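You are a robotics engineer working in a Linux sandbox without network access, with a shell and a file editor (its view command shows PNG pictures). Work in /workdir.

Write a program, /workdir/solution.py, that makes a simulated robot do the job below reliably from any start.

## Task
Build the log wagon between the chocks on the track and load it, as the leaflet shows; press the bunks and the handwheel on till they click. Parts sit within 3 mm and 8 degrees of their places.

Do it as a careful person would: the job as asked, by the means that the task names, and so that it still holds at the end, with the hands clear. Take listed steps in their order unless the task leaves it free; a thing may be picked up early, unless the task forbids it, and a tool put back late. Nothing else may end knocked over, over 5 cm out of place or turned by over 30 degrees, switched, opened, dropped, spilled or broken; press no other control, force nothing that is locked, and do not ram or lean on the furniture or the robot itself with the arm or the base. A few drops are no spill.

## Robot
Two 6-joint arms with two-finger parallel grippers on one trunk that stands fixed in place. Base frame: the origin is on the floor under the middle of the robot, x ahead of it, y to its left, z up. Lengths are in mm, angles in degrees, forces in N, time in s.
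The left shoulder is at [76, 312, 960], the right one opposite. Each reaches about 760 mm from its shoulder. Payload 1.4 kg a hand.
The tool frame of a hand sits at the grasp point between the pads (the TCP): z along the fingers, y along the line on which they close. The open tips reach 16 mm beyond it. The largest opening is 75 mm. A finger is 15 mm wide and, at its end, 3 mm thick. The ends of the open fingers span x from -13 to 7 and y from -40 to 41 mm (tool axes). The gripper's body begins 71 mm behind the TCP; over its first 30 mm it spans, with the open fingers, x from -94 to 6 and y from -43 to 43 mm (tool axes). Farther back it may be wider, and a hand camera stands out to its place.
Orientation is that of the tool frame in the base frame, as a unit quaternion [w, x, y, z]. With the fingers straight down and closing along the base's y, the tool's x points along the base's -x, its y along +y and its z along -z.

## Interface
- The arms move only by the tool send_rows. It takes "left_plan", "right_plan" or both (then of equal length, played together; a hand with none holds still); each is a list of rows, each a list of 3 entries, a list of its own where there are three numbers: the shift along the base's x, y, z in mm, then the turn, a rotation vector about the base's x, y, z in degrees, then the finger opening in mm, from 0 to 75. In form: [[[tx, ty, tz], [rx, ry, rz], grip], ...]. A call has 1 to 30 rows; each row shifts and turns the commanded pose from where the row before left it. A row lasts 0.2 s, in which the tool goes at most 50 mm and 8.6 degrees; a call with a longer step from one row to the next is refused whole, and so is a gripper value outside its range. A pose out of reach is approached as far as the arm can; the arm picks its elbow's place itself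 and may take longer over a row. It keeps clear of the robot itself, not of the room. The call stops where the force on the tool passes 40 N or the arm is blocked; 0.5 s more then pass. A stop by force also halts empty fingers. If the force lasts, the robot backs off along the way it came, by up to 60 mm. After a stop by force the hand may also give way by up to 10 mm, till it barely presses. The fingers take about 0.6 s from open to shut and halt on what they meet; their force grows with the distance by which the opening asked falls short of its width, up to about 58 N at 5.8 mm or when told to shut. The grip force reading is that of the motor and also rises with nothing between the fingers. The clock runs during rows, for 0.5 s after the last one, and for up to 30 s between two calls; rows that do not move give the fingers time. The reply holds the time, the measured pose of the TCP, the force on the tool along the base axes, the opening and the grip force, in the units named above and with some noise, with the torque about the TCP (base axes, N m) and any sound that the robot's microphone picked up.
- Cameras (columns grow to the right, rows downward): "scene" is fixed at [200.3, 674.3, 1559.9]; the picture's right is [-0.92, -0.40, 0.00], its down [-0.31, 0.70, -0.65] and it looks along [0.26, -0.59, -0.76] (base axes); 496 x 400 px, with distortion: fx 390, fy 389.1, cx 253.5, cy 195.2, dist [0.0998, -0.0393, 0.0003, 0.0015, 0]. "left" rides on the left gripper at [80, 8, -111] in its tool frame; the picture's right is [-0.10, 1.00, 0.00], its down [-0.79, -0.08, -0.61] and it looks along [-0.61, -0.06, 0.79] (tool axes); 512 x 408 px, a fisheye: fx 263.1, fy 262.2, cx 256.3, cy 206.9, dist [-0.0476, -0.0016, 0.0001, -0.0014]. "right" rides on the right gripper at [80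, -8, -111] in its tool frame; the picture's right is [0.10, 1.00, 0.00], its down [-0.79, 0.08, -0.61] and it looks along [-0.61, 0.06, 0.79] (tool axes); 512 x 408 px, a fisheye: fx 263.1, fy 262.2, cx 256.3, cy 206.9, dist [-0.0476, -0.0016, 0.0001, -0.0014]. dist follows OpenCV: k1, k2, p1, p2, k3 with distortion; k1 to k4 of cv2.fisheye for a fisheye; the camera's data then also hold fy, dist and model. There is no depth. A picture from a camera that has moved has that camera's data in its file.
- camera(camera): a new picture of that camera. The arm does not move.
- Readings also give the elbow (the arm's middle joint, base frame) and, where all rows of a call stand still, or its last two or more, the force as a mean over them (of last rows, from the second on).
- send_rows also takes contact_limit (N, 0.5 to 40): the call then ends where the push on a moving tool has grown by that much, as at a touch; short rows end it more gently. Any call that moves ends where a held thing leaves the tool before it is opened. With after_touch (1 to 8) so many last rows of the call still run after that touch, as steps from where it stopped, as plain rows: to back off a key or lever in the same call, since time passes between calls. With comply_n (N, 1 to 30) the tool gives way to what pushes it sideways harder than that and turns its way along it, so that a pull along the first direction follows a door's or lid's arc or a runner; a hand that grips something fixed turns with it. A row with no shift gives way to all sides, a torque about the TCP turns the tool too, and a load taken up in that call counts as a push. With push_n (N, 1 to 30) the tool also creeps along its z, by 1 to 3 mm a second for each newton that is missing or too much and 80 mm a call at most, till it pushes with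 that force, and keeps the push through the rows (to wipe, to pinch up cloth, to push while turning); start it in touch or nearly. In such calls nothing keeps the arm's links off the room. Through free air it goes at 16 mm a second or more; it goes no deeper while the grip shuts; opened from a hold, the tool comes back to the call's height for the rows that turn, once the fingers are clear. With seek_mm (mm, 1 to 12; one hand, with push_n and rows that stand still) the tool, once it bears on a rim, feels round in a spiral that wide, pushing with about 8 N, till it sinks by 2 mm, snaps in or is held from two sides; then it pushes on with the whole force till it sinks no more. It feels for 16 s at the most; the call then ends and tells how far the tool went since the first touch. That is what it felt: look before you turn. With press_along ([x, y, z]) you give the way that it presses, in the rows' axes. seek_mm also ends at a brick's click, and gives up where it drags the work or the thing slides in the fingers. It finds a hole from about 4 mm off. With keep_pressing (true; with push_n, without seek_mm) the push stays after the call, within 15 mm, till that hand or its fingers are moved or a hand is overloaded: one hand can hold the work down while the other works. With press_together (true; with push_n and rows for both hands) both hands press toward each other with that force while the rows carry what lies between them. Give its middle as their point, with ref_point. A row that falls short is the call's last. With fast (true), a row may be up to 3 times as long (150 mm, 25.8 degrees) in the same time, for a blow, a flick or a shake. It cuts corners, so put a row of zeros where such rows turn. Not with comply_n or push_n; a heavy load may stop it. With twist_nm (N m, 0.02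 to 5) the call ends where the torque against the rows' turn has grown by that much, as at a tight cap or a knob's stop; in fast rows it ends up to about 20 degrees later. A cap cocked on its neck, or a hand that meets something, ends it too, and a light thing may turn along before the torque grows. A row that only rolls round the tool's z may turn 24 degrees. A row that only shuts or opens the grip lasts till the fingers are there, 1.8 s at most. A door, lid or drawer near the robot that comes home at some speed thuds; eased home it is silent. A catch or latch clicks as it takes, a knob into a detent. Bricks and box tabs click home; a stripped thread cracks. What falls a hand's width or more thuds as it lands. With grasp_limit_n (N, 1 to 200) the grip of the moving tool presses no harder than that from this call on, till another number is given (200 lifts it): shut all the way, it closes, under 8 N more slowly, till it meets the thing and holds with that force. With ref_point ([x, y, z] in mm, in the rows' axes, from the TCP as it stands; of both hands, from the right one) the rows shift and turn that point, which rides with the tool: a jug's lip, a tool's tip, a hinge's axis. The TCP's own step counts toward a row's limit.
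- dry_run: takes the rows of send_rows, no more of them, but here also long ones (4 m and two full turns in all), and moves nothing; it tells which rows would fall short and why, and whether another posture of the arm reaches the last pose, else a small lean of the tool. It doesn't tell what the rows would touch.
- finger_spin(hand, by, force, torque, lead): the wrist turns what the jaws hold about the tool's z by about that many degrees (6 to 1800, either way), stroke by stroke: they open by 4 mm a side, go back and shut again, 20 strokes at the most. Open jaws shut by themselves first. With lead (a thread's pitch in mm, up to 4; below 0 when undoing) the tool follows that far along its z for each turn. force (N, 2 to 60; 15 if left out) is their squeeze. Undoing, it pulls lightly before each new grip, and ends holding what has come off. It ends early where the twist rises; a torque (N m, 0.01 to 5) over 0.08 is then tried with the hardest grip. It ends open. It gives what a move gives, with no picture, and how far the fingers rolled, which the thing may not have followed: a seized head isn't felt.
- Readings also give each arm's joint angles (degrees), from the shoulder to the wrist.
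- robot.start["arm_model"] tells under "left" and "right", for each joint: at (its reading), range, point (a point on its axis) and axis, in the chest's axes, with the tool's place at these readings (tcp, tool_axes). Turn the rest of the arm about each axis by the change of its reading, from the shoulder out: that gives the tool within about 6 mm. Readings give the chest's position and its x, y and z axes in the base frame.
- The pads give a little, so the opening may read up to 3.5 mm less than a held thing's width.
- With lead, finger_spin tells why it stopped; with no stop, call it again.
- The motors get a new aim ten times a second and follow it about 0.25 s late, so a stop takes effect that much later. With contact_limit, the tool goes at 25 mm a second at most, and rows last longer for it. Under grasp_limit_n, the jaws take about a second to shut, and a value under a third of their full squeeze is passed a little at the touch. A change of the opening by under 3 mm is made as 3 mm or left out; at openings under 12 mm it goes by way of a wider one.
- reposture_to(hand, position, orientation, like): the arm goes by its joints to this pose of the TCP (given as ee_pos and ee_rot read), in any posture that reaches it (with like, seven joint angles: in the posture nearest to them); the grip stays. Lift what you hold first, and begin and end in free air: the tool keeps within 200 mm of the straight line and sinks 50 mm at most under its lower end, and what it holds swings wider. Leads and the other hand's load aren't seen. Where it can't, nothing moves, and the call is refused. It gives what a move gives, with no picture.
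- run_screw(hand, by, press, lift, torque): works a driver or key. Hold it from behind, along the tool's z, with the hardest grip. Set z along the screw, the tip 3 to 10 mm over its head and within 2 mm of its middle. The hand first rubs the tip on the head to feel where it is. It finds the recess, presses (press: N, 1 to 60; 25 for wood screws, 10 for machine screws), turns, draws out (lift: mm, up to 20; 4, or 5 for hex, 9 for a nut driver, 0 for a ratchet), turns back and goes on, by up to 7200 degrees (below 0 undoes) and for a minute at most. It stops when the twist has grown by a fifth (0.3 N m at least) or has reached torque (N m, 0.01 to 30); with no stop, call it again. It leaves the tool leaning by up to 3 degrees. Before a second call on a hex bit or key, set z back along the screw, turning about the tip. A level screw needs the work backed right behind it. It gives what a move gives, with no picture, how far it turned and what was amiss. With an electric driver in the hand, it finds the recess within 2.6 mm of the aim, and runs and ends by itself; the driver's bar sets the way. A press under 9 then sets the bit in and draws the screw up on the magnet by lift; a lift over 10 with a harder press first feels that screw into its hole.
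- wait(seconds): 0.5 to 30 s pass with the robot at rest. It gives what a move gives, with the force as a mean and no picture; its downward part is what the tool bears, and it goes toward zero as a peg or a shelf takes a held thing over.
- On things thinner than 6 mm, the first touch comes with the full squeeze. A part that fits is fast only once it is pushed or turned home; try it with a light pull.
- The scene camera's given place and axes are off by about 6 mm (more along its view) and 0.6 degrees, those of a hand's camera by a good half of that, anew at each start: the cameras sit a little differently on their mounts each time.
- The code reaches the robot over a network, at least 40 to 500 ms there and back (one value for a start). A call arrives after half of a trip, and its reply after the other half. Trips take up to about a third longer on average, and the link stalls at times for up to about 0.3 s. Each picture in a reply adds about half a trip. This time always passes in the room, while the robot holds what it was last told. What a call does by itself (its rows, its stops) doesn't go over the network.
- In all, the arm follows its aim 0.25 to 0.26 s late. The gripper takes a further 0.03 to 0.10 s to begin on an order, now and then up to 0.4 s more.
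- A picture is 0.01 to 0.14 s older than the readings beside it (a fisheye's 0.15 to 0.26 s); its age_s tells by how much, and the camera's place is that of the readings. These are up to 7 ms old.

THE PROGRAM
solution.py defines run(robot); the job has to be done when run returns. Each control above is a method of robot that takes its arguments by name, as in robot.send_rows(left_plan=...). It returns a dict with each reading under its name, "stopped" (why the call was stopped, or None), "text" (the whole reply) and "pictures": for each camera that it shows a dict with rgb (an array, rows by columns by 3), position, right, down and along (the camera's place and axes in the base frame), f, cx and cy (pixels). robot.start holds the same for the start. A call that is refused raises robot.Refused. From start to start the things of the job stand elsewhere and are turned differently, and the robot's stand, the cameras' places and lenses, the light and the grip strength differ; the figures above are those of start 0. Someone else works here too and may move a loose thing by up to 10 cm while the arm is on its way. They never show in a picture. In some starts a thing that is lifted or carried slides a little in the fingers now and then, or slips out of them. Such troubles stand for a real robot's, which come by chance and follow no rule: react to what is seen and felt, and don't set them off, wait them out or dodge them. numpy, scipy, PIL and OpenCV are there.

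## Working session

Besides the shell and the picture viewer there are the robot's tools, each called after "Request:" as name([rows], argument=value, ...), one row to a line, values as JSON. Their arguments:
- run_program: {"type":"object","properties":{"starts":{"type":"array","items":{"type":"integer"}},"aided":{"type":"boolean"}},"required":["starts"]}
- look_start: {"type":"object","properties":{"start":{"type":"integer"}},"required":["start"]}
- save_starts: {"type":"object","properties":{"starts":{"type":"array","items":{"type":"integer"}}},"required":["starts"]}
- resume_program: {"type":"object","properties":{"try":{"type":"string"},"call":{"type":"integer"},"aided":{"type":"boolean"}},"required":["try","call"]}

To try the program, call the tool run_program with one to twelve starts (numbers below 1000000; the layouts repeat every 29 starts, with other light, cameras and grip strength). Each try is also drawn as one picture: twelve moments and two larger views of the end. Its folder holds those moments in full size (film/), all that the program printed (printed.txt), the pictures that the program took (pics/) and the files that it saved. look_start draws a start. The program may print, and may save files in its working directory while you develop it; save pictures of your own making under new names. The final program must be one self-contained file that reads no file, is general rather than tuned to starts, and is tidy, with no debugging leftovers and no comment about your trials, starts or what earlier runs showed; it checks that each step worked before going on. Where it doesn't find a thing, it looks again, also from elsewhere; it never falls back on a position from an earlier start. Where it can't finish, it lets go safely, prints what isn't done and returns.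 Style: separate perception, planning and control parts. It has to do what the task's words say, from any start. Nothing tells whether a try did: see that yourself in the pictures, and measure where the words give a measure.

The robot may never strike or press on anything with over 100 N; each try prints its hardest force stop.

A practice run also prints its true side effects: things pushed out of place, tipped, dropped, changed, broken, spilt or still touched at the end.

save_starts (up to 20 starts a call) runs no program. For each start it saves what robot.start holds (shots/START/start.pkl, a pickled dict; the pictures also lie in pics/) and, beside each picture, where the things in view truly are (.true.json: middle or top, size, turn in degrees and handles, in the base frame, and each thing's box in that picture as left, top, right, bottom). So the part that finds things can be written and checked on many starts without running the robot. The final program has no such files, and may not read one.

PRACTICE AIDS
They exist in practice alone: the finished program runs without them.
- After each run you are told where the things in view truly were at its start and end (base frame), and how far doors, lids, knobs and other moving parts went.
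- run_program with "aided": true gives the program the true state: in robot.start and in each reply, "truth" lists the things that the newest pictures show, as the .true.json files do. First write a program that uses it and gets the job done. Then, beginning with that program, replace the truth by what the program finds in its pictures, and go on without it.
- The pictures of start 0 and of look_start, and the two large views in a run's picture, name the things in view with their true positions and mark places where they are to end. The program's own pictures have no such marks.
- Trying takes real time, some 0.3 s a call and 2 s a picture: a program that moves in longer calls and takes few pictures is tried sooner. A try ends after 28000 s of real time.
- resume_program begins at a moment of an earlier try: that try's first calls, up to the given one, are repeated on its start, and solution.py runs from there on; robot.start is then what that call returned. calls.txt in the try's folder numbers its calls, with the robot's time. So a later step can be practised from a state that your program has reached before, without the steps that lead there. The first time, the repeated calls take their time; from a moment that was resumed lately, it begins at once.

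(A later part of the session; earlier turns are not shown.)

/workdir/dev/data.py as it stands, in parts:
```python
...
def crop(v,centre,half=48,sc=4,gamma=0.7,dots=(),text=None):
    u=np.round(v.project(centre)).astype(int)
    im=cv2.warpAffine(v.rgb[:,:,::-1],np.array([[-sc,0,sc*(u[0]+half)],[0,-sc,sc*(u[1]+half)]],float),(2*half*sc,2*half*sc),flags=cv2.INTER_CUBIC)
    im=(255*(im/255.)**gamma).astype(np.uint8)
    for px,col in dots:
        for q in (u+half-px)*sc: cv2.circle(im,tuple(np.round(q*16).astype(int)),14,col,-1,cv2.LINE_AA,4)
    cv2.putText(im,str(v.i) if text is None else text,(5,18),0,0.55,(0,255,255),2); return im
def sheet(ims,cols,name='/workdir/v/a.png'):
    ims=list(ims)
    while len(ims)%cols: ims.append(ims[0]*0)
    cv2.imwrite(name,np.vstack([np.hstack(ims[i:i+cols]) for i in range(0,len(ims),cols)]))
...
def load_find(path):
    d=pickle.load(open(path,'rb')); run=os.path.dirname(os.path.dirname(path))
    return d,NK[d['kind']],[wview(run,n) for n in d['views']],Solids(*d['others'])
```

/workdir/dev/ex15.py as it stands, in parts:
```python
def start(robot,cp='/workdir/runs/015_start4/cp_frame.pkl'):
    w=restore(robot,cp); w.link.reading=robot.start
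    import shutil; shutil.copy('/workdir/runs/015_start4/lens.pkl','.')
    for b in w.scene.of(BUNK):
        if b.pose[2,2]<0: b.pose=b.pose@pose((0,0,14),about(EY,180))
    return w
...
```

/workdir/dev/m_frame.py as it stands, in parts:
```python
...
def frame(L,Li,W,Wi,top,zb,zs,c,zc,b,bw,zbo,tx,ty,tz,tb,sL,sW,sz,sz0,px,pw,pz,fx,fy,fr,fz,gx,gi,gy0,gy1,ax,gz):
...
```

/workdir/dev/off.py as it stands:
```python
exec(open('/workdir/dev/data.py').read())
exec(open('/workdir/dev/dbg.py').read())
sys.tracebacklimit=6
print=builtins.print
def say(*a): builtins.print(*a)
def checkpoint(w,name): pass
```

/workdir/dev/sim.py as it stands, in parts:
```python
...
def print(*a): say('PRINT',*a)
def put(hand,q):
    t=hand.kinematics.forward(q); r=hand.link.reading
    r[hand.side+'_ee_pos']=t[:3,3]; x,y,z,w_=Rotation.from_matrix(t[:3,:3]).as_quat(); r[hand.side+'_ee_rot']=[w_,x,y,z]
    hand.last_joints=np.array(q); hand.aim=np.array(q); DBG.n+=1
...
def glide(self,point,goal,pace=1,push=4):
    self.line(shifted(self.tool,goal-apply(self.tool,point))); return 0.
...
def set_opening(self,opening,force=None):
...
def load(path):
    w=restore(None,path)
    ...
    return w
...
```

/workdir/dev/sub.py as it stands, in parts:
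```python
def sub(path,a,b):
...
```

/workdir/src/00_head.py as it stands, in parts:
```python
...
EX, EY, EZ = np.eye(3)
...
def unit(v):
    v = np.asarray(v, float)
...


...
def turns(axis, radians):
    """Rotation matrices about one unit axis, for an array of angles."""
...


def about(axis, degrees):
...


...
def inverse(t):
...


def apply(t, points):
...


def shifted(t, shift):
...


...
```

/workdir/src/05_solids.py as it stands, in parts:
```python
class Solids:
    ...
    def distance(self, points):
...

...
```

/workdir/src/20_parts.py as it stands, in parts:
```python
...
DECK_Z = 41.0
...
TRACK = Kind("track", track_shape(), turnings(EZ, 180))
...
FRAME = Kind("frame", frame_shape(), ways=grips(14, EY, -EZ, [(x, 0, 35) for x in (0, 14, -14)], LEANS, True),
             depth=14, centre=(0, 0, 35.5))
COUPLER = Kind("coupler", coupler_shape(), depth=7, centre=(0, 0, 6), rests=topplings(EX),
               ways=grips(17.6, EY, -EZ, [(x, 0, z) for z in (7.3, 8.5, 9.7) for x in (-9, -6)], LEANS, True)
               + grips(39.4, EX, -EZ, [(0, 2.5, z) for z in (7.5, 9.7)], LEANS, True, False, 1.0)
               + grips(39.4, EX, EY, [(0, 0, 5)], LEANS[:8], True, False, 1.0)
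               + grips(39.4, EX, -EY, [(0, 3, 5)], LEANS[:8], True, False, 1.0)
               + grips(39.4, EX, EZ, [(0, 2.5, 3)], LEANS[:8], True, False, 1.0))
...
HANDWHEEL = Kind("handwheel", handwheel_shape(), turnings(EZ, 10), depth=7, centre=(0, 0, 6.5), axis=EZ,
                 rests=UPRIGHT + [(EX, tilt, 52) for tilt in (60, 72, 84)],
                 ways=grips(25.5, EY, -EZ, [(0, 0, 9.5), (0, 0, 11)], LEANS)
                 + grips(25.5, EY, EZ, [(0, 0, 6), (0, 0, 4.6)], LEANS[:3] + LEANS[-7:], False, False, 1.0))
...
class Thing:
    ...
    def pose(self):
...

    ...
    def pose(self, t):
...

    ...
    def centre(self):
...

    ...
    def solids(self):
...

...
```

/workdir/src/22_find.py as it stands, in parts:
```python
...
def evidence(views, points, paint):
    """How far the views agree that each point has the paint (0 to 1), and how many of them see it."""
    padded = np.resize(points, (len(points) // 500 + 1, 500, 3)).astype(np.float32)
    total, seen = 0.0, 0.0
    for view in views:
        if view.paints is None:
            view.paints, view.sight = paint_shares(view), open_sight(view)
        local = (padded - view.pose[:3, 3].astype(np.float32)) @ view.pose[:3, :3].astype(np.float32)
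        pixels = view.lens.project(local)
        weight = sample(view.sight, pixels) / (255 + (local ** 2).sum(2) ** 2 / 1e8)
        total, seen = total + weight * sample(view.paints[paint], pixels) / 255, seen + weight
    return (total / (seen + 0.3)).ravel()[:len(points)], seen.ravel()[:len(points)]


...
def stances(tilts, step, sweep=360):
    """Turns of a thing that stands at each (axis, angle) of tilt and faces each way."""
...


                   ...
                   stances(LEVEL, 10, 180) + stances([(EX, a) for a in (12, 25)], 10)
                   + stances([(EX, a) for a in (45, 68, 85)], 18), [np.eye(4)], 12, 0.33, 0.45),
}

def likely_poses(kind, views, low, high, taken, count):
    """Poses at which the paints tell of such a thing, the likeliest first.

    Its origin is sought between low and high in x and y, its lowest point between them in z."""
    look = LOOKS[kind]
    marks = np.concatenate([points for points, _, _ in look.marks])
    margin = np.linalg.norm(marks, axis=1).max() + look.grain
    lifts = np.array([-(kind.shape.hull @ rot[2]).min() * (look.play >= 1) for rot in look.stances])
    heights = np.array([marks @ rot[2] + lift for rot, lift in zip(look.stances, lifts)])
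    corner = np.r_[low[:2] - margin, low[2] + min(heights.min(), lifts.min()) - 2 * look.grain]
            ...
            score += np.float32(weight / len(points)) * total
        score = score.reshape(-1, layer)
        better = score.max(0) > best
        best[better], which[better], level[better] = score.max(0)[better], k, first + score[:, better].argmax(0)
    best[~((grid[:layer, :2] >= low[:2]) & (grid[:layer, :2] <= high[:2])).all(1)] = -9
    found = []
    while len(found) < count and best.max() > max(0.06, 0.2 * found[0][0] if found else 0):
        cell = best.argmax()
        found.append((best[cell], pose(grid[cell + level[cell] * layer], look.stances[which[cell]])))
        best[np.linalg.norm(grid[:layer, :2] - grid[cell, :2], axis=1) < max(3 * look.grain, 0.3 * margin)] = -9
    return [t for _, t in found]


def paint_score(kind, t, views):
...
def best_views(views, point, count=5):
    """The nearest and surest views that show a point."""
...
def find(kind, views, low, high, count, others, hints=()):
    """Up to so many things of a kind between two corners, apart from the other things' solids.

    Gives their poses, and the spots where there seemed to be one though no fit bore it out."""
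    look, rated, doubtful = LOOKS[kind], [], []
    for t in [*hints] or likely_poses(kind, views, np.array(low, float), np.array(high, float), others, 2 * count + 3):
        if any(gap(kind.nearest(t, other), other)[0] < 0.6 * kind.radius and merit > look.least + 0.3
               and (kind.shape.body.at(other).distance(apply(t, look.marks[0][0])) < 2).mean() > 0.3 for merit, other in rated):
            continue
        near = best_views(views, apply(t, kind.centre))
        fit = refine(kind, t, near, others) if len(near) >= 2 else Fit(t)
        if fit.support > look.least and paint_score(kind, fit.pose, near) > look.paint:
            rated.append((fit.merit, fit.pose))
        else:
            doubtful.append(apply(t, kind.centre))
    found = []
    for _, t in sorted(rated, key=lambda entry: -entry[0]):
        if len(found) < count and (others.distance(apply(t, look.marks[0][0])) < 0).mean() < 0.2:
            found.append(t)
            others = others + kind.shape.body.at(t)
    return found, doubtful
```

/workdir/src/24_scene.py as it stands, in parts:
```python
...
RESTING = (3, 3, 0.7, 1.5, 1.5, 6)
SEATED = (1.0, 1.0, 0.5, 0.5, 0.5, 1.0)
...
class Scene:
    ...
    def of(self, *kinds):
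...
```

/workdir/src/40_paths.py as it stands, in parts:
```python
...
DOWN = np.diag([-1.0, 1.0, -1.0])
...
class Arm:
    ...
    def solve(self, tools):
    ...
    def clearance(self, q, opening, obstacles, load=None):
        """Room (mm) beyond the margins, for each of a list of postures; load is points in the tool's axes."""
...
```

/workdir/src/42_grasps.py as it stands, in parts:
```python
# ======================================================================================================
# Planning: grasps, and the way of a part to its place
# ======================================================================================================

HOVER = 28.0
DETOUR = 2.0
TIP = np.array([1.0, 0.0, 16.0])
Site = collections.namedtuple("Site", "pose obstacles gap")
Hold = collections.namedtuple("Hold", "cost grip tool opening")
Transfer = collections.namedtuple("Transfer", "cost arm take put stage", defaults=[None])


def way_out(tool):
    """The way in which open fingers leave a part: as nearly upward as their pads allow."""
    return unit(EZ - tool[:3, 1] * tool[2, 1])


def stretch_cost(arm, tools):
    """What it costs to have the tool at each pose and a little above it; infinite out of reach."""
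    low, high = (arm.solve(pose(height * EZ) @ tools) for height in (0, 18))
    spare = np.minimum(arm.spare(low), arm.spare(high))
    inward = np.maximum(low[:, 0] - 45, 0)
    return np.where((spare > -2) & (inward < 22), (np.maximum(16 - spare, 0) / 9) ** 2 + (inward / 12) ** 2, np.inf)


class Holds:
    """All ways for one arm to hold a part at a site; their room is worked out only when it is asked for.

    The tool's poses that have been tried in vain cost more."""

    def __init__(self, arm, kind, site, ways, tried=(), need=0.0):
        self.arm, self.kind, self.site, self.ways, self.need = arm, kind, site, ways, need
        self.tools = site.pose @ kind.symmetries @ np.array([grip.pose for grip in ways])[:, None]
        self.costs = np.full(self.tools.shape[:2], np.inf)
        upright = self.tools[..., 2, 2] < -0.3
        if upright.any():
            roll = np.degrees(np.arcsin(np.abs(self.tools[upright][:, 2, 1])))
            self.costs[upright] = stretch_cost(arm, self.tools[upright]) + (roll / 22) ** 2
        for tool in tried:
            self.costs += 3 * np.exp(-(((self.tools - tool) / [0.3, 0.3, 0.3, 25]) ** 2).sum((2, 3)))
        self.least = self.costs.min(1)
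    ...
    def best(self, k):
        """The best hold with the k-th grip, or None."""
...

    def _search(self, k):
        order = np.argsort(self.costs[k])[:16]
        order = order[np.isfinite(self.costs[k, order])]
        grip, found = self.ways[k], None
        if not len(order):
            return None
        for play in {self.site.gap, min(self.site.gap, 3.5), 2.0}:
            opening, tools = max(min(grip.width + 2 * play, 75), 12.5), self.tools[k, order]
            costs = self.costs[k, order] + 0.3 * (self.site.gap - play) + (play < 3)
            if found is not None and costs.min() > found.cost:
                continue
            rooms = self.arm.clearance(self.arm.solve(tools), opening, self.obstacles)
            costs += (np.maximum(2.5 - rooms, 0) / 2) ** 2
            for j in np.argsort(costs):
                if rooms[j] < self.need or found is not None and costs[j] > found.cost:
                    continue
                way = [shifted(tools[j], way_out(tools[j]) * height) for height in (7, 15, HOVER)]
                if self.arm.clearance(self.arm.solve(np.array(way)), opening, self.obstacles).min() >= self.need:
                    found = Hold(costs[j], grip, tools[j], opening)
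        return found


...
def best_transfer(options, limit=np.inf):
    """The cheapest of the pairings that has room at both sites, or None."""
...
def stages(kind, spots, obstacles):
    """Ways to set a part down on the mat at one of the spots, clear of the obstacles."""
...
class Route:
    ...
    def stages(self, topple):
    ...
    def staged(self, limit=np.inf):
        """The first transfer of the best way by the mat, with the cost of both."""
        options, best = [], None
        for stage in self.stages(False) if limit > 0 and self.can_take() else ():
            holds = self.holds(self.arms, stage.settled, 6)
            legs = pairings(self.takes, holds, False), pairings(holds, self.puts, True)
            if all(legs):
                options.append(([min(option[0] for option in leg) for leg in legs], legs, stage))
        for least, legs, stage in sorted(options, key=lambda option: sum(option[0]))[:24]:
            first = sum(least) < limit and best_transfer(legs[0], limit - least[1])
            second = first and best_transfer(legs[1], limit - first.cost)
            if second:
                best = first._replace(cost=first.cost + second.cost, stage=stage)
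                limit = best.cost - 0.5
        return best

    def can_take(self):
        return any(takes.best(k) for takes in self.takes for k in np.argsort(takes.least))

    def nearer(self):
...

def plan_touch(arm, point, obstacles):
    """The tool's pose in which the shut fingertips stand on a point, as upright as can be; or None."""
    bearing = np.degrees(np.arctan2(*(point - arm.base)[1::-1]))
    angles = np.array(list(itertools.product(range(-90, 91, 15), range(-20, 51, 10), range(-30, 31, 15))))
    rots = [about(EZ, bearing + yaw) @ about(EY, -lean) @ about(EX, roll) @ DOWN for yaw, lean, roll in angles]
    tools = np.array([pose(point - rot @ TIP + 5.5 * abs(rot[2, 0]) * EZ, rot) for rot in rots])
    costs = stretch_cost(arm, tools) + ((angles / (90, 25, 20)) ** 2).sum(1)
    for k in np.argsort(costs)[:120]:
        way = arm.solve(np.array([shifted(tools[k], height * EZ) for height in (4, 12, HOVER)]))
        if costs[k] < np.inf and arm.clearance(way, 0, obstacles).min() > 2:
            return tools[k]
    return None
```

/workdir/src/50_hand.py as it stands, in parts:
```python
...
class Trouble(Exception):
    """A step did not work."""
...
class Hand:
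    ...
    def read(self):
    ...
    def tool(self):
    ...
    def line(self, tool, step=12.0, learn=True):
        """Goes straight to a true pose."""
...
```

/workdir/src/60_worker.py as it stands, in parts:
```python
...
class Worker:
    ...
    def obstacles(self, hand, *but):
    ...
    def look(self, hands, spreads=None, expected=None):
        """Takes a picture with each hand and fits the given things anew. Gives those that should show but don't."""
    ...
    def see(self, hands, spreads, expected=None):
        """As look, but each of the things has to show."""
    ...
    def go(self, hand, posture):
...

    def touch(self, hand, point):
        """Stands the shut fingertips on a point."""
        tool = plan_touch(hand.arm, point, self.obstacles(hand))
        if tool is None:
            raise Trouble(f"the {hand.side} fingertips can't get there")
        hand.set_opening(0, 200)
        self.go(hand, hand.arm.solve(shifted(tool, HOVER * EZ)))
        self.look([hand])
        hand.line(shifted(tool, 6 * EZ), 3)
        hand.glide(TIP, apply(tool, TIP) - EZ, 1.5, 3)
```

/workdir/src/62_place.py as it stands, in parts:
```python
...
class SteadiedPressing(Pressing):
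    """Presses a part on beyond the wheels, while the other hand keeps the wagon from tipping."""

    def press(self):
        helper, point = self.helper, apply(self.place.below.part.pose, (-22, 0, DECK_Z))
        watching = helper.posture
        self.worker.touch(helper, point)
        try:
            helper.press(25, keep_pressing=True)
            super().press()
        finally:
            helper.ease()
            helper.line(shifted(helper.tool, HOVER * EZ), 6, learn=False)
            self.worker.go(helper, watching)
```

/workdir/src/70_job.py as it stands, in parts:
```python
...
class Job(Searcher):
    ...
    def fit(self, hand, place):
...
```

```bash
cd /workdir && cat dev/sub.py && python - <<'E'
exec(open('dev/sub.py').read())
sub('42_grasps.py','''        options, best = [], None
        for stage in self.stages(False) if limit > 0 and self.can_take() else ():
''','''        options, best = [], None
        last = best_transfer([((cost + puts.ways[k].cost) / 1.0, k, puts, puts) for puts in self.puts
                              for k, cost in enumerate(puts.least) if puts.ways[k].fitting and cost < np.inf], 2 * limit)
        for stage in self.stages(False) if last and last.put.cost + last.put.grip.cost < limit and self.can_take() else ():
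''')
E
python - <<'E'
exec(open('/workdir/dev/sub.py').read())
sub('42_grasps.py','''        last = best_transfer([((cost + puts.ways[k].cost) / 1.0, k, puts, puts) for puts in self.puts
                              for k, cost in enumerate(puts.least) if puts.ways[k].fitting and cost < np.inf], 2 * limit)
        for stage in self.stages(False) if last and last.put.cost + last.put.grip.cost < limit and self.can_take() else ():
''','''        for stage in self.stages(False) if any(puts.offers(limit, True) for puts in self.puts) and self.can_take() else ():
''')
sub('42_grasps.py','''    def _search(self, k):
''','''    def offers(self, limit=np.inf, fitting=False):
        """Whether there is a hold that costs less than the limit."""
        return any(self.least[k] + self.ways[k].cost < limit and self.best(k) and self.best(k).cost + self.ways[k].cost < limit
                   for k in np.argsort(self.least) if self.ways[k].fitting or not fitting)

    def _search(self, k):
''')
sub('42_grasps.py','''        return any(takes.best(k) for takes in self.takes for k in np.argsort(takes.least))
''','''        return any(takes.offers() for takes in self.takes)
''')
E
mkdir -p /tmp/sim; ls -d runs/035_start*/cp_survey.pkl runs/034_start{1,2,5,6,9,13}/ | while read p; do if [ -d $p ]; then ls $p/cp_*.pkl | head -1; else echo $p; fi; done > /tmp/cps.txt; cat > dev/simall.sh <<'E'
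#!/bin/bash
cd /workdir; export OMP_NUM_THREADS=1 OPENBLAS_NUM_THREADS=1
cat ${1:-/tmp/cps.txt} | xargs -P2 -I{} bash -c 'n=$(echo {} | sed -E "s/.*start([0-9]+).*/\1/"); timeout 400 python dev/sim.py {} > /tmp/sim/$n.txt 2>&1'
E
chmod +x dev/simall.sh; time dev/simall.sh; for f in /tmp/sim/*.txt; do echo "== $f $(tail -1 $f | cut -c1-60)"; grep -E "^(!!|PRINT)|NONE" $f | uniq -c | cut -c1-110 | head -5; done
```

```text
def sub(path,a,b):
    path='/workdir/src/'+path if '/' not in path else path
    s=open(path).read(); assert s.count(a)==1,(path,s.count(a),a); open(path,'w').write(s.replace(a,b))
== /tmp/sim/0.txt DONE 35s
      1 !! spare -10.0 right
      1 !! spare -5.3 right
== /tmp/sim/1.txt GIVE UP
      4 PRINT handwheel: the left fingertips can't get there
== /tmp/sim/10.txt GIVE UP
      1 PLAN handwheel NONE 0.1s
      1 PRINT handwheel: there is no way to take a handwheel
      1 PLAN handwheel NONE 0.1s
      1 PRINT handwheel: there is no way to take a handwheel
      1 !! spare -10.0 left
== /tmp/sim/11.txt GIVE UP
      1 PLAN right coupler NONE 0.2s
      1 PRINT right coupler: there is no way to take a coupler
      1 !! spare -10.0 left
      1 PLAN right coupler NONE 0.2s
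      1 PRINT right coupler: there is no way to take a coupler
== /tmp/sim/13.txt GIVE UP
      1 PLAN handwheel NONE 0.0s
      1 PRINT handwheel: there is no way to take a handwheel
      1 PLAN handwheel NONE 0.0s
      1 PRINT handwheel: there is no way to take a handwheel
      1 PLAN handwheel NONE 0.0s
== /tmp/sim/14.txt GIVE UP
      1 PLAN right coupler NONE 0.6s
      1 PRINT right coupler: there is no way to take a coupler
      1 PLAN right coupler NONE 0.6s
      1 PRINT right coupler: there is no way to take a coupler
      1 PLAN right coupler NONE 0.6s
== /tmp/sim/22.txt GIVE UP
      1 PLAN handwheel NONE 0.1s
      1 PRINT handwheel: there is no way to take a handwheel
      1 PLAN handwheel NONE 0.1s
      1 PRINT handwheel: there is no way to take a handwheel
      1 PLAN handwheel NONE 0.1s
== /tmp/sim/23.txt GIVE UP
      1 PLAN right coupler NONE 0.1s
      1 PRINT right coupler: there is no way to take a coupler
      1 PLAN right coupler NONE 0.1s
      1 PRINT right coupler: there is no way to take a coupler
      1 PLAN right coupler NONE 0.1s
== /tmp/sim/24.txt NOT DONE 6s
== /tmp/sim/26.txt DONE 38s
== /tmp/sim/28.txt GIVE UP
      4 PRINT handwheel: the left fingertips can't get there
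== /tmp/sim/3.txt NOT DONE 31s
== /tmp/sim/5.txt AttributeError: 'float' object has no attribute 'ravel'
== /tmp/sim/7.txt NOT DONE 31s
== /tmp/sim/8.txt GIVE UP
      1 PLAN right coupler NONE 0.2s
      1 PRINT right coupler: there is no way to take a coupler
      1 PLAN right coupler NONE 0.2s
      1 PRINT right coupler: there is no way to take a coupler
      1 PLAN right coupler NONE 0.2s
== /tmp/sim/9.txt DONE 35s
      1 !! no view for leftls: cannot access 'runs/034_start2//cp_*.pkl': No such file or directory
ls: cannot access 'runs/034_start6//cp_*.pkl': No such file or directory

real	3m11.442s
user	6m13.204s
sys	0m3.330s
```

```bash
cd /workdir && head -8 /tmp/sim/5.txt | cut -c1-150; python - <<'E' 2>&1 | tail -30
import sys; sys.argv=['x']
exec(open('/workdir/dev/sim.py').read())
for p in open('/tmp/cps.txt').read().split():
    w=load(p); b=w.left.arm.base
    print(p[5:24], 'base',b[:2].round(0), 'track',w.scene.of(TRACK)[0].centre[:2].round(0), [(t.kind.name[:4],int(np.linalg.norm((t.centre-b)[:2])), int(t.centre[2])) for t in w.scene.of(COUPLER,HANDWHEEL)], len(w.scene.things))
E
```

```text
PLAN left wheelset [ 384.69 -161.51  768.3 ] left cost 0.9 take [ 0.32 -0.17 -0.93] 22 put [ 0.34 -0.   -0.94] 14 stage None 0.1s
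Traceback (most recent call last):
  File "/workdir/src/61_search.py", line 98, in search
    for t in self.seek(kind, 1, corners, top=top, but=[lost] * bool(lost)):
             ~~~~~~~~~^^^^^^^^^^^^^^^^^^^^^^^^^^^^^^^^^^^^^^^^^^^^^^^^^^^^
  File "/workdir/src/61_search.py", line 69, in seek
    more, doubtful = find(kind, list(self.scene.views), (*corners[0], MAT_Z),
                     ~~~~^^^^^^^^^^^^^^^^^^^^^^^^^^^^^^^^^^^^^^^^^^^^^^^^^^^^
PRINT 034_start1//cp_0055 base [ 60. 299.] track [484.  50.] [('coup', 404, 755), ('coup', 574, 747), ('hand', 539, 748)] 19
PRINT 034_start13//cp_005 base [ 62. 299.] track [535. 101.] [('coup', 387, 755), ('coup', 519, 755), ('hand', 584, 750)] 19
PRINT 034_start5//cp_0079 base [ 60. 301.] track [535.  99.] [('coup', 377, 755), ('coup', 512, 755), ('hand', 578, 756)] 18
PRINT 034_start9//cp_0055 base [ 63. 303.] track [485.  48.] [('coup', 403, 755), ('coup', 652, 747), ('hand', 472, 757)] 19
PRINT 035_start0/cp_surve base [ 63. 300.] track [583. 103.] [('coup', 487, 755), ('coup', 639, 747), ('hand', 689, 748)] 19
PRINT 035_start10/cp_surv base [ 57. 297.] track [576.  96.] [('coup', 556, 755), ('coup', 491, 755), ('hand', 726, 748)] 19
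PRINT 035_start11/cp_surv base [ 61. 298.] track [583.  51.] [('coup', 380, 755), ('coup', 699, 747), ('hand', 636, 749)] 19
PRINT 035_start14/cp_surv base [ 63. 300.] track [540. 149.] [('coup', 446, 755), ('coup', 713, 747), ('hand', 547, 756)] 19
PRINT 035_start22/cp_surv base [ 63. 301.] track [534. 151.] [('coup', 479, 755), ('coup', 541, 747), ('hand', 736, 748)] 19
PRINT 035_start23/cp_surv base [ 59. 300.] track [573.   2.] [('coup', 468, 755), ('coup', 722, 747), ('hand', 604, 757)] 19
PRINT 035_start24/cp_surv base [ 61. 301.] track [603. 149.] [('coup', 518, 755), ('coup', 738, 747), ('hand', 662, 748)] 19
PRINT 035_start26/cp_surv base [ 58. 297.] track [455. -14.] [('coup', 389, 755), ('coup', 508, 753), ('hand', 563, 749)] 19
PRINT 035_start28/cp_surv base [ 61. 299.] track [420.  -3.] [('coup', 356, 755), ('coup', 612, 747), ('hand', 463, 757)] 19
PRINT 035_start3/cp_surve base [ 58. 295.] track [599.  45.] [('coup', 528, 755), ('coup', 742, 747), ('hand', 658, 748)] 19
PRINT 035_start7/cp_surve base [ 61. 300.] track [593. 148.] [('coup', 522, 755), ('coup', 748, 747), ('hand', 581, 755)] 19
PRINT 035_start8/cp_surve base [ 63. 298.] track [535.  -2.] [('coup', 452, 755), ('coup', 704, 747), ('hand', 632, 748)] 19
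```

```bash
cd /workdir && sed -n 1,30p src/12_fingers.py; grep -E "^(PLAN|PRINT)" /tmp/sim/13.txt | sed -n 7,10p | cut -c1-150; grep -h "refine handwheel\|FIND handwheel" runs/034_start13/log.txt | head -5 | cut -c1-150;  grep -h "wheelset" runs/034_start5/log.txt | head -22 | cut -c1-170
```

```text
class Fingers:
    """The two fingers as their own camera sees them, in the tool's axes."""

    # Straight stretches of a finger's silhouette: two ends as (x, distance from the pad's plane, z), and a count.
    STRETCHES = (((-10.7, -0.1, 9.0), (-30.5, 0.85, -12.2), 14), ((6.7, 3.1, 11.6), (6.4, 6.9, -9.5), 8),
                 ((6.3, 8.9, -15.8), (6.4, 19.8, -42.2), 10), ((5.9, 1.1, 15.5), (5.9, 1.4, 15.5), 2))
    # The finger's section at several z: the x of its slanted edge, and its thickness.
    Z = (-62.0, -52.0, -42.0, -27.0, -12.0, 11.0, 16.0)
    BACK = (-95.0, -95.0, -77.0, -50.0, -31.0, -9.5, -4.5)
    THICK = (26.0, 24.0, 20.0, 13.6, 7.4, 3.2, 2.4)
    FRONT = 6.5

    def __init__(self, opening):
        self.opening = opening

    @property
    def body(self):
        levels = (16, 11, 4, -4, -12, -20, -27, -35, -42, -52, -62)
        return union(box((np.interp((a + b) / 2, self.Z, self.BACK), self.FRONT),
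                         side * (self.opening / 2 + np.array([0, np.interp((a + b) / 2, self.Z, self.THICK)])), (a, b))
                     for a, b in zip(levels, levels[1:]) for side in SIDES)

    def outline(self, eye):
        points, tangents = [], []
        for side, (a, b, count) in itertools.product((-1, 1), self.STRETCHES):
            a, b = (np.array([x, side * (y + self.opening / 2), z]) for x, y, z in (a, b))
            points.append(np.linspace(a, b, count))
            tangents.append(np.tile(unit(b - a), (count, 1)))
        return np.concatenate(points), np.concatenate(tangents)

PLAN left bunk [ 370.63 -298.77  756.05] right cost 0.4 take [ 0.01  0.17 -0.99] 34 put [ 0.  0. -1.] 30 stage [414.84  10.41 742.  ] 0.9s
PLAN left bunk [414.83  10.41 749.  ] left cost 0.3 take [ 0.   -0.17 -0.98] 34 put [ 0.17 -0.   -0.98] 26 stage None 0.1s
PLAN right bunk [ 410.85 -224.86  756.79] right cost 1.1 take [ 0.58 -0.   -0.82] 34 put [ 0.57 -0.   -0.82] 26 stage None 0.0s
PLAN handwheel NONE 0.0s
[38 26s]      refine handwheel [646.03 331.61 750.3 ] s0.60 p0.34 up 0.52 5 1.6s
[38 28s]      refine handwheel [642.88 335.51 745.2 ] s0.36 p0.23 up 0.56 5 1.9s
[38 30s]      refine handwheel [648.35 331.12 747.28] s0.55 p0.29 up 0.65 5 1.6s
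[38 30s] FIND handwheel 1 9 views -> [array([646.03, 331.61, 750.3 ])] 2
[55 48s]      refine wheelset [ 384.69 -161.51  768.3 ] s0.49 p0.88 up 0.97 4 0.9s
[55 50s]      refine wheelset [510.55 -18.28 761.15] s0.32 p0.47 up 1.00 4 1.4s
[55 52s]      refine wheelset [517.98 -37.54 755.4 ] s0.29 p0.60 up 1.00 5 2.5s
[55 54s]      refine wheelset [550.52 -12.34 758.14] s0.30 p0.53 up 0.99 5 1.9s
[55 55s]      refine wheelset [552.58 -37.69 754.89] s0.21 p0.71 up 0.99 5 1.0s
[55 58s]      refine wheelset [487.03 -20.28 786.39] s0.30 p0.42 up 0.50 3 2.3s
[55 59s]      refine wheelset [706.52 -57.97 781.67] s0.58 p0.28 up 0.31 4 1.8s
[55 59s] FIND wheelset 2 8 views -> [array([ 384.69, -161.51,  768.3 ])] 6
[63 65s]      refine wheelset [513.43 -11.98 758.61] s0.20 p0.27 up 1.00 5 0.1s
[63 67s]      refine wheelset [709.97 -71.39 772.85] s0.66 p0.33 up 0.50 5 1.8s
[63 67s]      refine wheelset [ 384.45 -160.82  770.18] s0.40 p0.89 up 0.98 4 0.7s
[63 69s]      refine wheelset [703.73 -62.11 780.54] s0.35 p0.40 up 0.37 5 1.1s
[63 70s]      refine wheelset [514.09 -37.73 756.09] s0.18 p0.42 up 0.98 5 1.5s
[63 70s] FIND wheelset 1 12 views -> [] 4
[79 78s]      refine wheelset [513.54 -15.92 758.71] s0.22 p0.32 up 0.98 5 1.8s
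[79 79s]      refine wheelset [709.64 -66.9  772.4 ] s0.59 p0.31 up 0.54 5 1.6s
[79 80s]      refine wheelset [678.97 -59.52 789.59] s0.22 p0.21 up 0.41 5 0.7s
[79 81s]      refine wheelset [513.06 -37.68 755.53] s0.18 p0.40 up 0.98 5 0.9s
[79 83s]      refine wheelset [677.04 -95.54 793.52] s0.21 p0.38 up 0.57 5 1.9s
[79 83s] FIND wheelset 1 16 views -> [] 5
[79 83s] PLAN left wheelset [ 384.69 -161.51  768.3 ] left cost 0.9 take [ 0.32 -0.17 -0.93] 22 put [ 0.34 -0.   -0.94] 14 stage None 0.1s
[84 83s]       wheelset 0.57/209 own moved [ 0.49 -0.02 -0.12  0.16  0.54  0.11] at [ 385.18 -161.54  768.17]
```

```bash
cd /workdir && python - <<'E' 2>&1 | tail -40
import json,glob
for s in range(29):
    seen={}
    for f in glob.glob('shots/%d/pics/*.true.json'%s)+glob.glob('shots/%d/*.true.json'%s):
        d=json.load(open(f)); d=d if isinstance(d,list) else d.get('things',d)
        for t in d: seen[(t['name'],tuple(t['centre']))]=t
    tr=[c for n,c in seen if 'track' in n]
    print(s,'track',[tuple(map(int,c[:2])) for c in tr],'W',[tuple(map(int,c)) for n,c in seen if n=='wheelset'],'H',[tuple(map(int,c)) for n,c in seen if 'handw' in n])
E
grep -n "FIND wheelset\|search\|PRINT" runs/034_start5/log.txt | head -30 | cut -c1-140
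```

```text
0 track [] W [(405, -97, 764), (468, -175, 768)] H [(751, 352, 748)]
1 track [] W [(320, -99, 760), (311, -201, 768)] H [(601, 327, 748)]
2 track [] W [(270, 10, 764), (299, -103, 768)] H [(687, 370, 748)]
3 track [] W [(393, -135, 764), (462, -210, 768)] H [(700, 243, 748)]
4 track [(435, 100)] W [(292, -56, 764), (310, -160, 768)] H [(627, 332, 748)]
5 track [] W [(371, -70, 764), (385, -161, 768)] H [(635, 358, 756)]
6 track [] W [(413, -25, 764), (413, -111, 768)] H [(652, 425, 748)]
7 track [] W [(455, -58, 768), (466, -119, 768)] H [(631, 375, 756)]
8 track [(535, 0)] W [(384, -173, 768), (411, -254, 768)] H [(694, 248, 748)]
9 track [] W [(358, -148, 768), (298, -240, 764)] H [(531, 236, 756)]
10 track [] W [(468, -58, 764), (458, -162, 768)] H [(791, 355, 748)]
11 track [] W [(397, -181, 764), (412, -270, 764)] H [(701, 314, 748)]
12 track [] W [(300, -108, 764), (350, -179, 768)] H [(654, 329, 748)]
13 track [] W [(392, -69, 764), (412, -172, 768)] H [(647, 331, 750)]
14 track [] W [(394, 2, 764), (386, -96, 768)] H [(598, 388, 756)]
15 track [] W [(289, -5, 764), (363, -111, 768)] H [(726, 409, 748)]
16 track [] W [(320, -204, 764), (319, -279, 764)] H [(604, 217, 748)]
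17 track [(485, 50)] W [(297, -167, 764), (315, -246, 764)] H [(692, 291, 748)]
18 track [] W [(390, -72, 764), (309, -293, 764)] H [(537, 272, 756)]
19 track [] W [(421, -128, 764), (458, -215, 768)] H [(679, 220, 748)]
20 track [(485, 50)] W [(356, -157, 768), (357, -219, 768)] H [(736, 314, 748)]
21 track [] W [(372, -42, 768), (413, -127, 768)] H [(697, 482, 748)]
22 track [] W [(347, -14, 764), (393, -112, 768)] H [(796, 385, 748)]
23 track [] W [(414, -152, 760), (463, -261, 768)] H [(669, 206, 756)]
24 track [] W [(417, -25, 764), (447, -132, 768)] H [(702, 370, 748)]
25 track [] W [(383, -73, 768), (375, -123, 768)] H [(574, 268, 748)]
26 track [(435, 0)] W [(289, -186, 768), (313, -261, 768)] H [(592, 203, 748)]
27 track [] W [(310, -61, 768), (346, -133, 768)] H [(598, 472, 748)]
28 track [(435, 0)] W [(273, -214, 768), (312, -296, 768)] H [(528, 198, 756)]
76:[55 59s] FIND wheelset 2 8 views -> [array([ 384.69, -161.51,  768.3 ])] 6
86:[63 70s] FIND wheelset 1 12 views -> [] 4
100:[79 83s] FIND wheelset 1 16 views -> [] 5
111:[94 86s] PRINT left wheelset: no free way for the right arm
115:[95 88s] PRINT left wheelset: no free way for the right arm
138:[140 94s] PRINT left wheelset: no free way for the right arm
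142:[141 97s] PRINT left wheelset: no free way for the right arm
165:[186 103s] PRINT left wheelset: no free way for the right arm
169:[187 106s] PRINT left wheelset: no free way for the right arm
227:[281 133s] FIND wheelset 1 6 views -> [] 5
232:[289 149s] FIND wheelset 1 10 views -> [] 5
240:[303 167s] FIND wheelset 1 16 views -> [] 5
254:[320 187s] FIND wheelset 1 8 views -> [array([370.78, -70.89, 763.61])] 4
255:[320 187s]    search [370.78 -70.89 763.61]
385:[571 223s] PRINT left coupler: the frame is not where it was
416:[625 258s]    search [553.61  71.76 769.13]
449:[680 283s]    search [383.71  99.72 741.52]
708:[1191 387s] PRINT right coupler: the frame is not where it was
736:[1244 404s] PRINT right coupler: the right arm was stopped: stopped in row 15 (right hand): the held thing left the tool; the commanded 
833:[1417 508s]    search [640.38 101.38 751.95]
844:[1430 516s]    search [581.53  -5.66 785.25]
847:[1430 516s] PRINT frame: there is no way to take a frame
852:[1430 516s] PRINT frame: there is no way to take a frame
857:[1430 516s] PRINT frame: there is no way to take a frame
862:[1430 516s] PRINT frame: there is no way to take a frame
867:[1430 516s] PRINT frame: there is no way to take a frame
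872:[1431 516s] PRINT Not done: frame, left bunk, right bunk, handwheel, far stake of the right bunk, far stake of the left bunk, near stake
873:[1431 516s] PRINT calls 1431 cpu 516
```

```bash
cd /workdir && ls runs/034_start5/f | head -30 | tr '\n' ' '; cat > /tmp/t6.py <<'E'
import sys; sys.argv=['x']
exec(open('/workdir/dev/off.py').read())
d,kind,views,others=load_find('runs/034_start5/f/055_wheelset.pkl')
print(d['low'],d['high'],len(views))
c=likely_poses(kind,views,np.array(d['low'],float),np.array(d['high'],float),others,25)
for t in c: print(t[:3,3],'%.2f'%paint_score(kind,t,views),'%.2f'%paint_score(kind,t,best_views(views,t[:3,3])))
p=np.array([370.8,-70.9,763.6])
sheet([crop(v,p,48,3) for v in views],4)
E
rm -f v/a.png; python /tmp/t6.py 2>&1 | tail -30
```

```text
014_leaflet.pkl 014_track.pkl 038_coupler.pkl 038_frame.pkl 038_frameboard.pkl 038_handwheel.pkl 038_stake.pkl 055_bunk.pkl 055_log.pkl 055_logboard.pkl 055_wheelset.pkl 063_wheelset.pkl 079_wheelset.pkl 1206_frame.pkl 1215_frame.pkl 1230_frame.pkl 1258_frame.pkl 1267_frame.pkl 1277_frame.pkl 1294_frame.pkl 1305_frame.pkl 1322_frame.pkl 1335_frame.pkl 1343_frame.pkl 1357_frame.pkl 1374_frame.pkl 1382_frame.pkl 1400_frame.pkl 1417_frame.pkl 1430_coupler.pkl (np.float64(294.329365244139), np.float64(-370.8148853332989), 742.0) (np.float64(684.329365244139), np.float64(-0.8148853332989177), 754.0) 8
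[ 384.42 -160.73  771.28] 0.79 0.79
[511.92 -13.23 758.78] 0.53 0.50
[511.92 -38.23 758.78] 0.46 0.47
[551.92 -13.23 758.78] 0.45 0.46
[554.42 -38.23 758.78] 0.42 0.45
[489.42 -25.73 788.78] 0.49 0.48
[681.92 -63.23 791.28] 0.48 0.47
[536.92 -40.73 758.78] 0.38 0.32
[681.92 -38.23 791.28] 0.45 0.44
[371.92 -70.73 763.78] 0.47 0.47
[681.92 -78.23 791.28] 0.42 0.42
[681.92 -10.73 783.78] 0.39 0.39
[489.42  -5.73 791.28] 0.39 0.42
[ 409.42 -168.23  778.78] 0.34 0.35
[576.92  -8.23 758.78] 0.33 0.33
[674.42 -23.23 791.28] 0.38 0.38
[681.92 -98.23 791.28] 0.38 0.36
[486.92 -40.73 791.28] 0.31 0.30
[ 364.42 -123.23  773.78] 0.36 0.36
[ 429.42 -180.73  776.28] 0.33 0.33
[469.42 -25.73 778.78] 0.33 0.31
[599.42 -28.23 776.28] 0.33 0.31
[ 341.92 -103.23  771.28] 0.28 0.28
[466.92 -40.73 781.28] 0.32 0.30
[536.92 -18.23 761.28] 0.27 0.24
```

View /workdir/v/a.png

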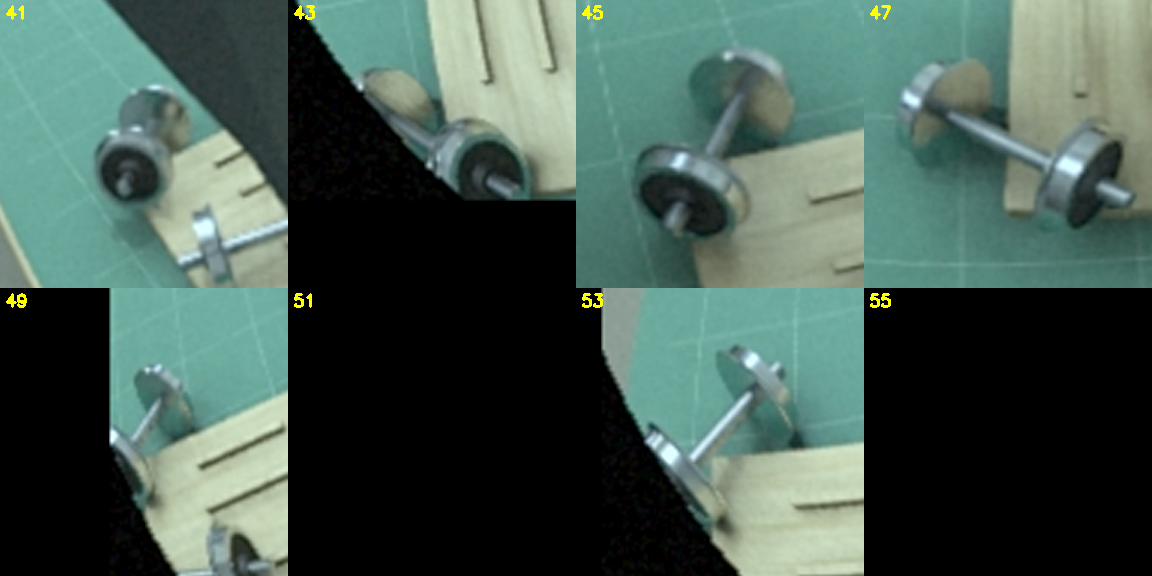

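```bash
cd /workdir && python - <<'E'
exec(open('/workdir/dev/sub.py').read())
sub('22_find.py','''    total, seen = 0.0, 0.0
''','''    total, seen = np.zeros((2, *padded.shape[:2]), np.float32)
''')
sub('22_find.py','''def likely_poses(kind, views, low, high, taken, count):
''','''def sunk(kind, t, others, depth):
    """Whether a fair share of a thing would lie so deep within other solids."""
    return (others.distance(apply(t, kind.shape.skin)) < -depth).mean() > 0.17


def likely_poses(kind, views, low, high, taken, count):
''')
sub('22_find.py','''        found.append((best[cell], pose(grid[cell + level[cell] * layer], look.stances[which[cell]])))
        best[np.linalg.norm(grid[:layer, :2] - grid[cell, :2], axis=1) < max(3 * look.grain, 0.3 * margin)] = -9
''','''        t, apart = pose(grid[cell + level[cell] * layer], look.stances[which[cell]]), 2 * look.grain
        if not sunk(kind, t, taken, 1.6 * look.grain):
            found.append((best[cell], t))
            apart = max(3 * look.grain, 0.3 * margin)
        best[np.linalg.norm(grid[:layer, :2] - grid[cell, :2], axis=1) < apart] = -9
''')
sub('22_find.py','''        if fit.support > look.least and paint_score(kind, fit.pose, near) > look.paint:
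            rated.append((fit.merit, fit.pose))
''','''        if sunk(kind, fit.pose, others, 2.0):
            continue
        if fit.support > look.least and paint_score(kind, fit.pose, near) > look.paint:
            rated.append((fit.merit, fit.pose))
''')
sub('22_find.py','12, 0.33, 0.45),','12, 0.33, 0.38),')
open('src/43_pushes.py','w').write('''# ======================================================================================================
# Planning: work with the shut fingertips
# ======================================================================================================

TIP_CORNERS = np.array([(x, y, 16.0) for x in (-4.5, 6.5) for y in (-2.4, 2.4)])
Touch = collections.namedtuple("Touch", "cost arm tool tip")
Drag = collections.namedtuple("Drag", "cost touch shift")


def touches(arm, point, yaws, leans, rolls):
    """Ways to stand the shut fingertips on a point, the most upright and least stretched first."""
    bearing = np.degrees(np.arctan2(*(point - arm.base)[1::-1]))
    yaw, lean, roll = np.radians(np.array(list(itertools.product(bearing + np.array(yaws), leans, rolls))).T)
    tools = np.tile(np.eye(4), (len(yaw), 1, 1))
    tools[:, :3, :3] = turns(EZ, yaw) @ turns(EY, -lean) @ DOWN @ turns(EZ, roll)
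    heights = tools[:, 2, :3] @ TIP_CORNERS.T
    weights = np.exp(heights.min(1, keepdims=True) - heights)
    tips = weights / weights.sum(1, keepdims=True) @ TIP_CORNERS
    tools[:, :3, 3] = point - np.einsum("nij,nj->ni", tools[:, :3, :3], tips)
    q = arm.solve(tools)
    spare = arm.spare(q)
    costs = (lean / 0.45) ** 2 + (np.maximum(16 - spare, 0) / 9) ** 2 + (np.maximum(q[:, 0] - 45, 0) / 12) ** 2
    return [Touch(costs[k], arm, tools[k], tips[k]) for k in np.argsort(costs) if spare[k] > -3 and q[k, 0] < 67]


def first_roomy(options, obstacles, shifts, need):
    """The first of the touches that has room with its tool at each of these shifts, or None."""
    for first in range(0, len(options), 60):
        left = options[first:first + 60]
        for shift in shifts:
            if left:
                arm = left[0].arm
                q = arm.solve(pose(shift) @ np.array([touch.tool for touch in left]))
                fine = (arm.clearance(q, 0, obstacles) > need) & (arm.spare(q) > -6)
                left = list(itertools.compress(left, fine))
        if left:
            return left[0]
    return None


def plan_touch(arm, point, obstacles):
    """How the shut fingertips can bear straight down on a point; or None."""
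    options = touches(arm, point, range(-180, 180, 30), range(0, 51, 10), range(-180, 180, 20))
    return first_roomy(options, obstacles, np.outer((4, 12, HOVER), EZ), 2)


def top_of(part, spot):
    """The highest point of a part over a spot, or None."""
    points = np.array([(*spot, z) for z in part.centre[2] + np.arange(45, -10, -0.5)])
    return next(iter(points[part.solids.distance(points) < 0]), None)


def plan_drag(arm, part, scene):
    """How the shut fingertips can drag a part that can't be grasped to where it lies nearer and freer; or None."""
    others, skin = scene.solids(part), apply(part.pose, part.kind.shape.skin) + 2.5 * EZ
    inward, ways = unit((arm.base - part.centre) * [1, 1, 0]), []
    for angle, length in itertools.product(range(-180, 180, 15), range(30, 111, 20)):
        shift = length * about(EZ, angle) @ inward
        if others.distance(np.concatenate([skin + share * shift for share in np.linspace(0.2, 1, 9)])).min() > 1:
            end = part.centre + shift
            reach, room = np.linalg.norm((end - arm.base)[:2]), others.distance(skin + shift + 9 * EZ).min()
            ways.append((max(reach - 560, 260 - reach, 0) / 10 + max(40 - room, 0) / 5 + length / 40, shift))
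    for cost, shift in sorted(ways, key=lambda way: way[0])[:12]:
        for behind in (4, 0, -4, -8):
            point = top_of(part, (part.centre - behind * unit(shift))[:2])
            options = [] if point is None else touches(arm, point, (-15, 0, 15), range(0, 73, 4), range(-100, 101, 10))
            touch = first_roomy(options, scene.room + others, [0 * EZ, shift, shift / 2, 12 * EZ, shift + 20 * EZ], 1)
            if touch:
                return Drag(cost + touch.cost / 3 - behind / 4, touch, shift)
    return None
''')
s=open('src/42_grasps.py').read(); s=s[:s.index('def plan_touch')].rstrip()+'\n'; s=s.replace('TIP = np.array([1.0, 0.0, 16.0])\n',''); open('src/42_grasps.py','w').write(s)
s=open('src/60_worker.py').read(); s=s[:s.index('    def touch(self')]+'''    def touch(self, hand, touch, thing):
        """Stands the shut fingertips on a thing."""
        point = apply(inverse(thing.pose) @ touch.tool, touch.tip)

        def tool_at(height):
            return shifted(touch.tool, apply(thing.pose, point) - apply(touch.tool, touch.tip) + height * EZ)

        hand.set_opening(0, 200)
        self.go(hand, hand.arm.solve(tool_at(18)))
        self.see([hand], {thing: SEATED if thing.kind is FRAME else RESTING})
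        hand.line(tool_at(6), 3)
        self.look([hand])
        hand.glide(touch.tip, apply(thing.pose, point) - 2 * EZ, 1.5, 3)

    def drag(self, hand, part, drag):
        self.touch(hand, drag.touch, part)
        hand.line(shifted(hand.tool, drag.shift - 3 * EZ), 4, learn=False)
        hand.line(shifted(hand.tool, 24 * EZ), 6, learn=False)
        part.pose, part.doubted = shifted(part.pose, drag.shift), True
'''; open('src/60_worker.py','w').write(s)
sub('62_place.py','''        helper, point = self.helper, apply(self.place.below.part.pose, (-22, 0, DECK_Z))
        watching = helper.posture
        self.worker.touch(helper, point)
''','''        helper, frame, watching = self.helper, self.place.below.part, self.helper.posture
        touches = (plan_touch(helper.arm, apply(frame.pose, spot), self.worker.obstacles(helper)) for spot in self.SPOTS)
        touch = min(filter(None, touches), key=lambda touch: touch.cost, default=None)
        if touch is None:
            raise Trouble("the other hand can't hold the wagon down")
        self.worker.touch(helper, touch, frame)
''')
sub('62_place.py','''tipping."""

''','''tipping."""

    SPOTS = ((-22, 0, DECK_Z), (-52, 0, DECK_Z + 14))

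''')
E
cat > /tmp/t7.py <<'E'
import sys; sys.argv=['x']
exec(open('/workdir/dev/sim.py').read())
for s in (3,7,8,10,11,14,22,23,24):
    w=load('runs/035_start%d/cp_survey.pkl'%s); b=w.left.arm.base
    p=max(w.scene.of(COUPLER,HANDWHEEL),key=lambda t:np.linalg.norm(t.centre-b)); t0=time.process_time()
    for k in range(2):
        d=plan_drag(w.left.arm,p,w.scene)
        if d: builtins.print(s,k,p.kind.name,'%.0f'%np.linalg.norm((p.centre-b)[:2]),'cost %.1f'%d.cost,d.shift,d.touch.tool[:3,2],d.touch.tool[:3,1],(apply(d.touch.tool,d.touch.tip)-p.centre),'spare %.0f'%w.left.arm.spare(w.left.arm.solve(d.touch.tool)),'%.1fs'%(time.process_time()-t0)); break
        builtins.print(s,k,'none %.1fs'%(time.process_time()-t0))
        w.scene.things=[t for t in w.scene.things if t.kind is not FRAME]
E
python /tmp/t7.py 2>&1 | tail -30 | cut -c1-200; python /tmp/t5.py runs/034_start5 wheelset 2>&1 | tail -30 | cut -c1-120 | head -24
```

```text
3 0 coupler 743 cost 18.7 [-66.36 -22.27   0.  ] [ 0.83  0.05 -0.56] [0.54 0.21 0.82] [-7.58 -2.54  3.  ] spare 2 1.4s
7 0 coupler 748 cost 16.6 [-57.47 -39.97   0.  ] [ 0.81  0.3  -0.5 ] [-0.52 -0.01 -0.85] [3.28 2.28 2.  ] spare 1 0.8s
8 0 coupler 704 cost 11.5 [-108.76  -16.46    0.  ] [ 0.78  0.12 -0.62] [-0.56  0.56 -0.6 ] [ 3.95  0.6  -0.5 ] spare 16 0.7s
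10 0 handwheel 727 cost 12.1 [-66.09 -23.07   0.  ] [ 0.77 -0.15 -0.62] [ 0.61 -0.11  0.79] [3.78 1.32 5.  ] spare 13 0.8s
11 0 coupler 699 cost 12.9 [-60.91 -34.5    0.  ] [ 0.62 -0.17 -0.77] [ 0.68 -0.37  0.63] [ 3.48  1.97 -1.  ] spare 10 0.8s
14 0 coupler 713 cost 11.1 [-64.02 -28.3    0.  ] [ 0.74 -0.08 -0.67] [ 0.64 -0.24  0.73] [3.66 1.62 2.  ] spare 7 0.8s
22 0 handwheel 736 cost 11.5 [-89.4  -10.37   0.  ] [ 0.82 -0.12 -0.56] [ 0.55 -0.08  0.83] [3.97 0.46 5.  ] spare 12 0.8s
23 0 coupler 723 cost 15.1 [-55.74  42.35   0.  ] [ 0.82 -0.1  -0.56] [-0.26  0.81 -0.53] [0. 0. 2.] spare -0 1.2s
24 0 coupler 738 cost 16.4 [ -43.07 -101.22    0.  ] [ 0.82 -0.11 -0.56] [ 0.55 -0.08  0.83] [1.57 3.68 2.  ] spare 11 0.8s
     refine wheelset [513.54 -15.92 758.71] s0.22 p0.32 up 0.98 5 1.7s
     refine wheelset [709.64 -66.9  772.4 ] s0.59 p0.31 up 0.54 5 1.5s
     refine wheelset [678.97 -59.52 789.59] s0.22 p0.21 up 0.41 5 0.6s
     refine wheelset [513.06 -37.68 755.53] s0.18 p0.40 up 0.98 5 0.8s
     refine wheelset [677.04 -95.54 793.52] s0.21 p0.38 up 0.57 5 1.8s
FIND wheelset 1 16 views -> [] 4
   15.9s
## runs/034_start5/f/281_wheelset.pkl
     refine wheelset [507.02 237.69 757.87] s0.19 p0.57 up 0.98 2 1.4s
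     refine wheelset [555.82 230.01 747.11] s0.21 p0.58 up 0.97 3 2.0s
     refine wheelset [526.33 244.15 790.12] s0.25 p0.40 up 1.00 2 1.5s
     refine wheelset [479.82 241.77 782.38] s0.22 p0.21 up 0.39 3 1.1s
     refine wheelset [536.42 236.72 756.59] s0.23 p0.45 up 1.00 3 1.0s
FIND wheelset 1 6 views -> [] 4
   25.0s
## runs/034_start5/f/289_wheelset.pkl
     refine wheelset [399.47 274.46 846.44] s0.19 p0.25 up 0.99 3 0.9s
FIND wheelset 1 10 views -> [] 5
   27.9s
## runs/034_start5/f/303_wheelset.pkl
FIND wheelset 1 16 views -> [] 5
   29.0s
## runs/034_start5/f/320_wheelset.pkl
     refine wheelset [513.16 -19.48 762.07] s0.33 p0.53 up 0.97 5 1.5s
```

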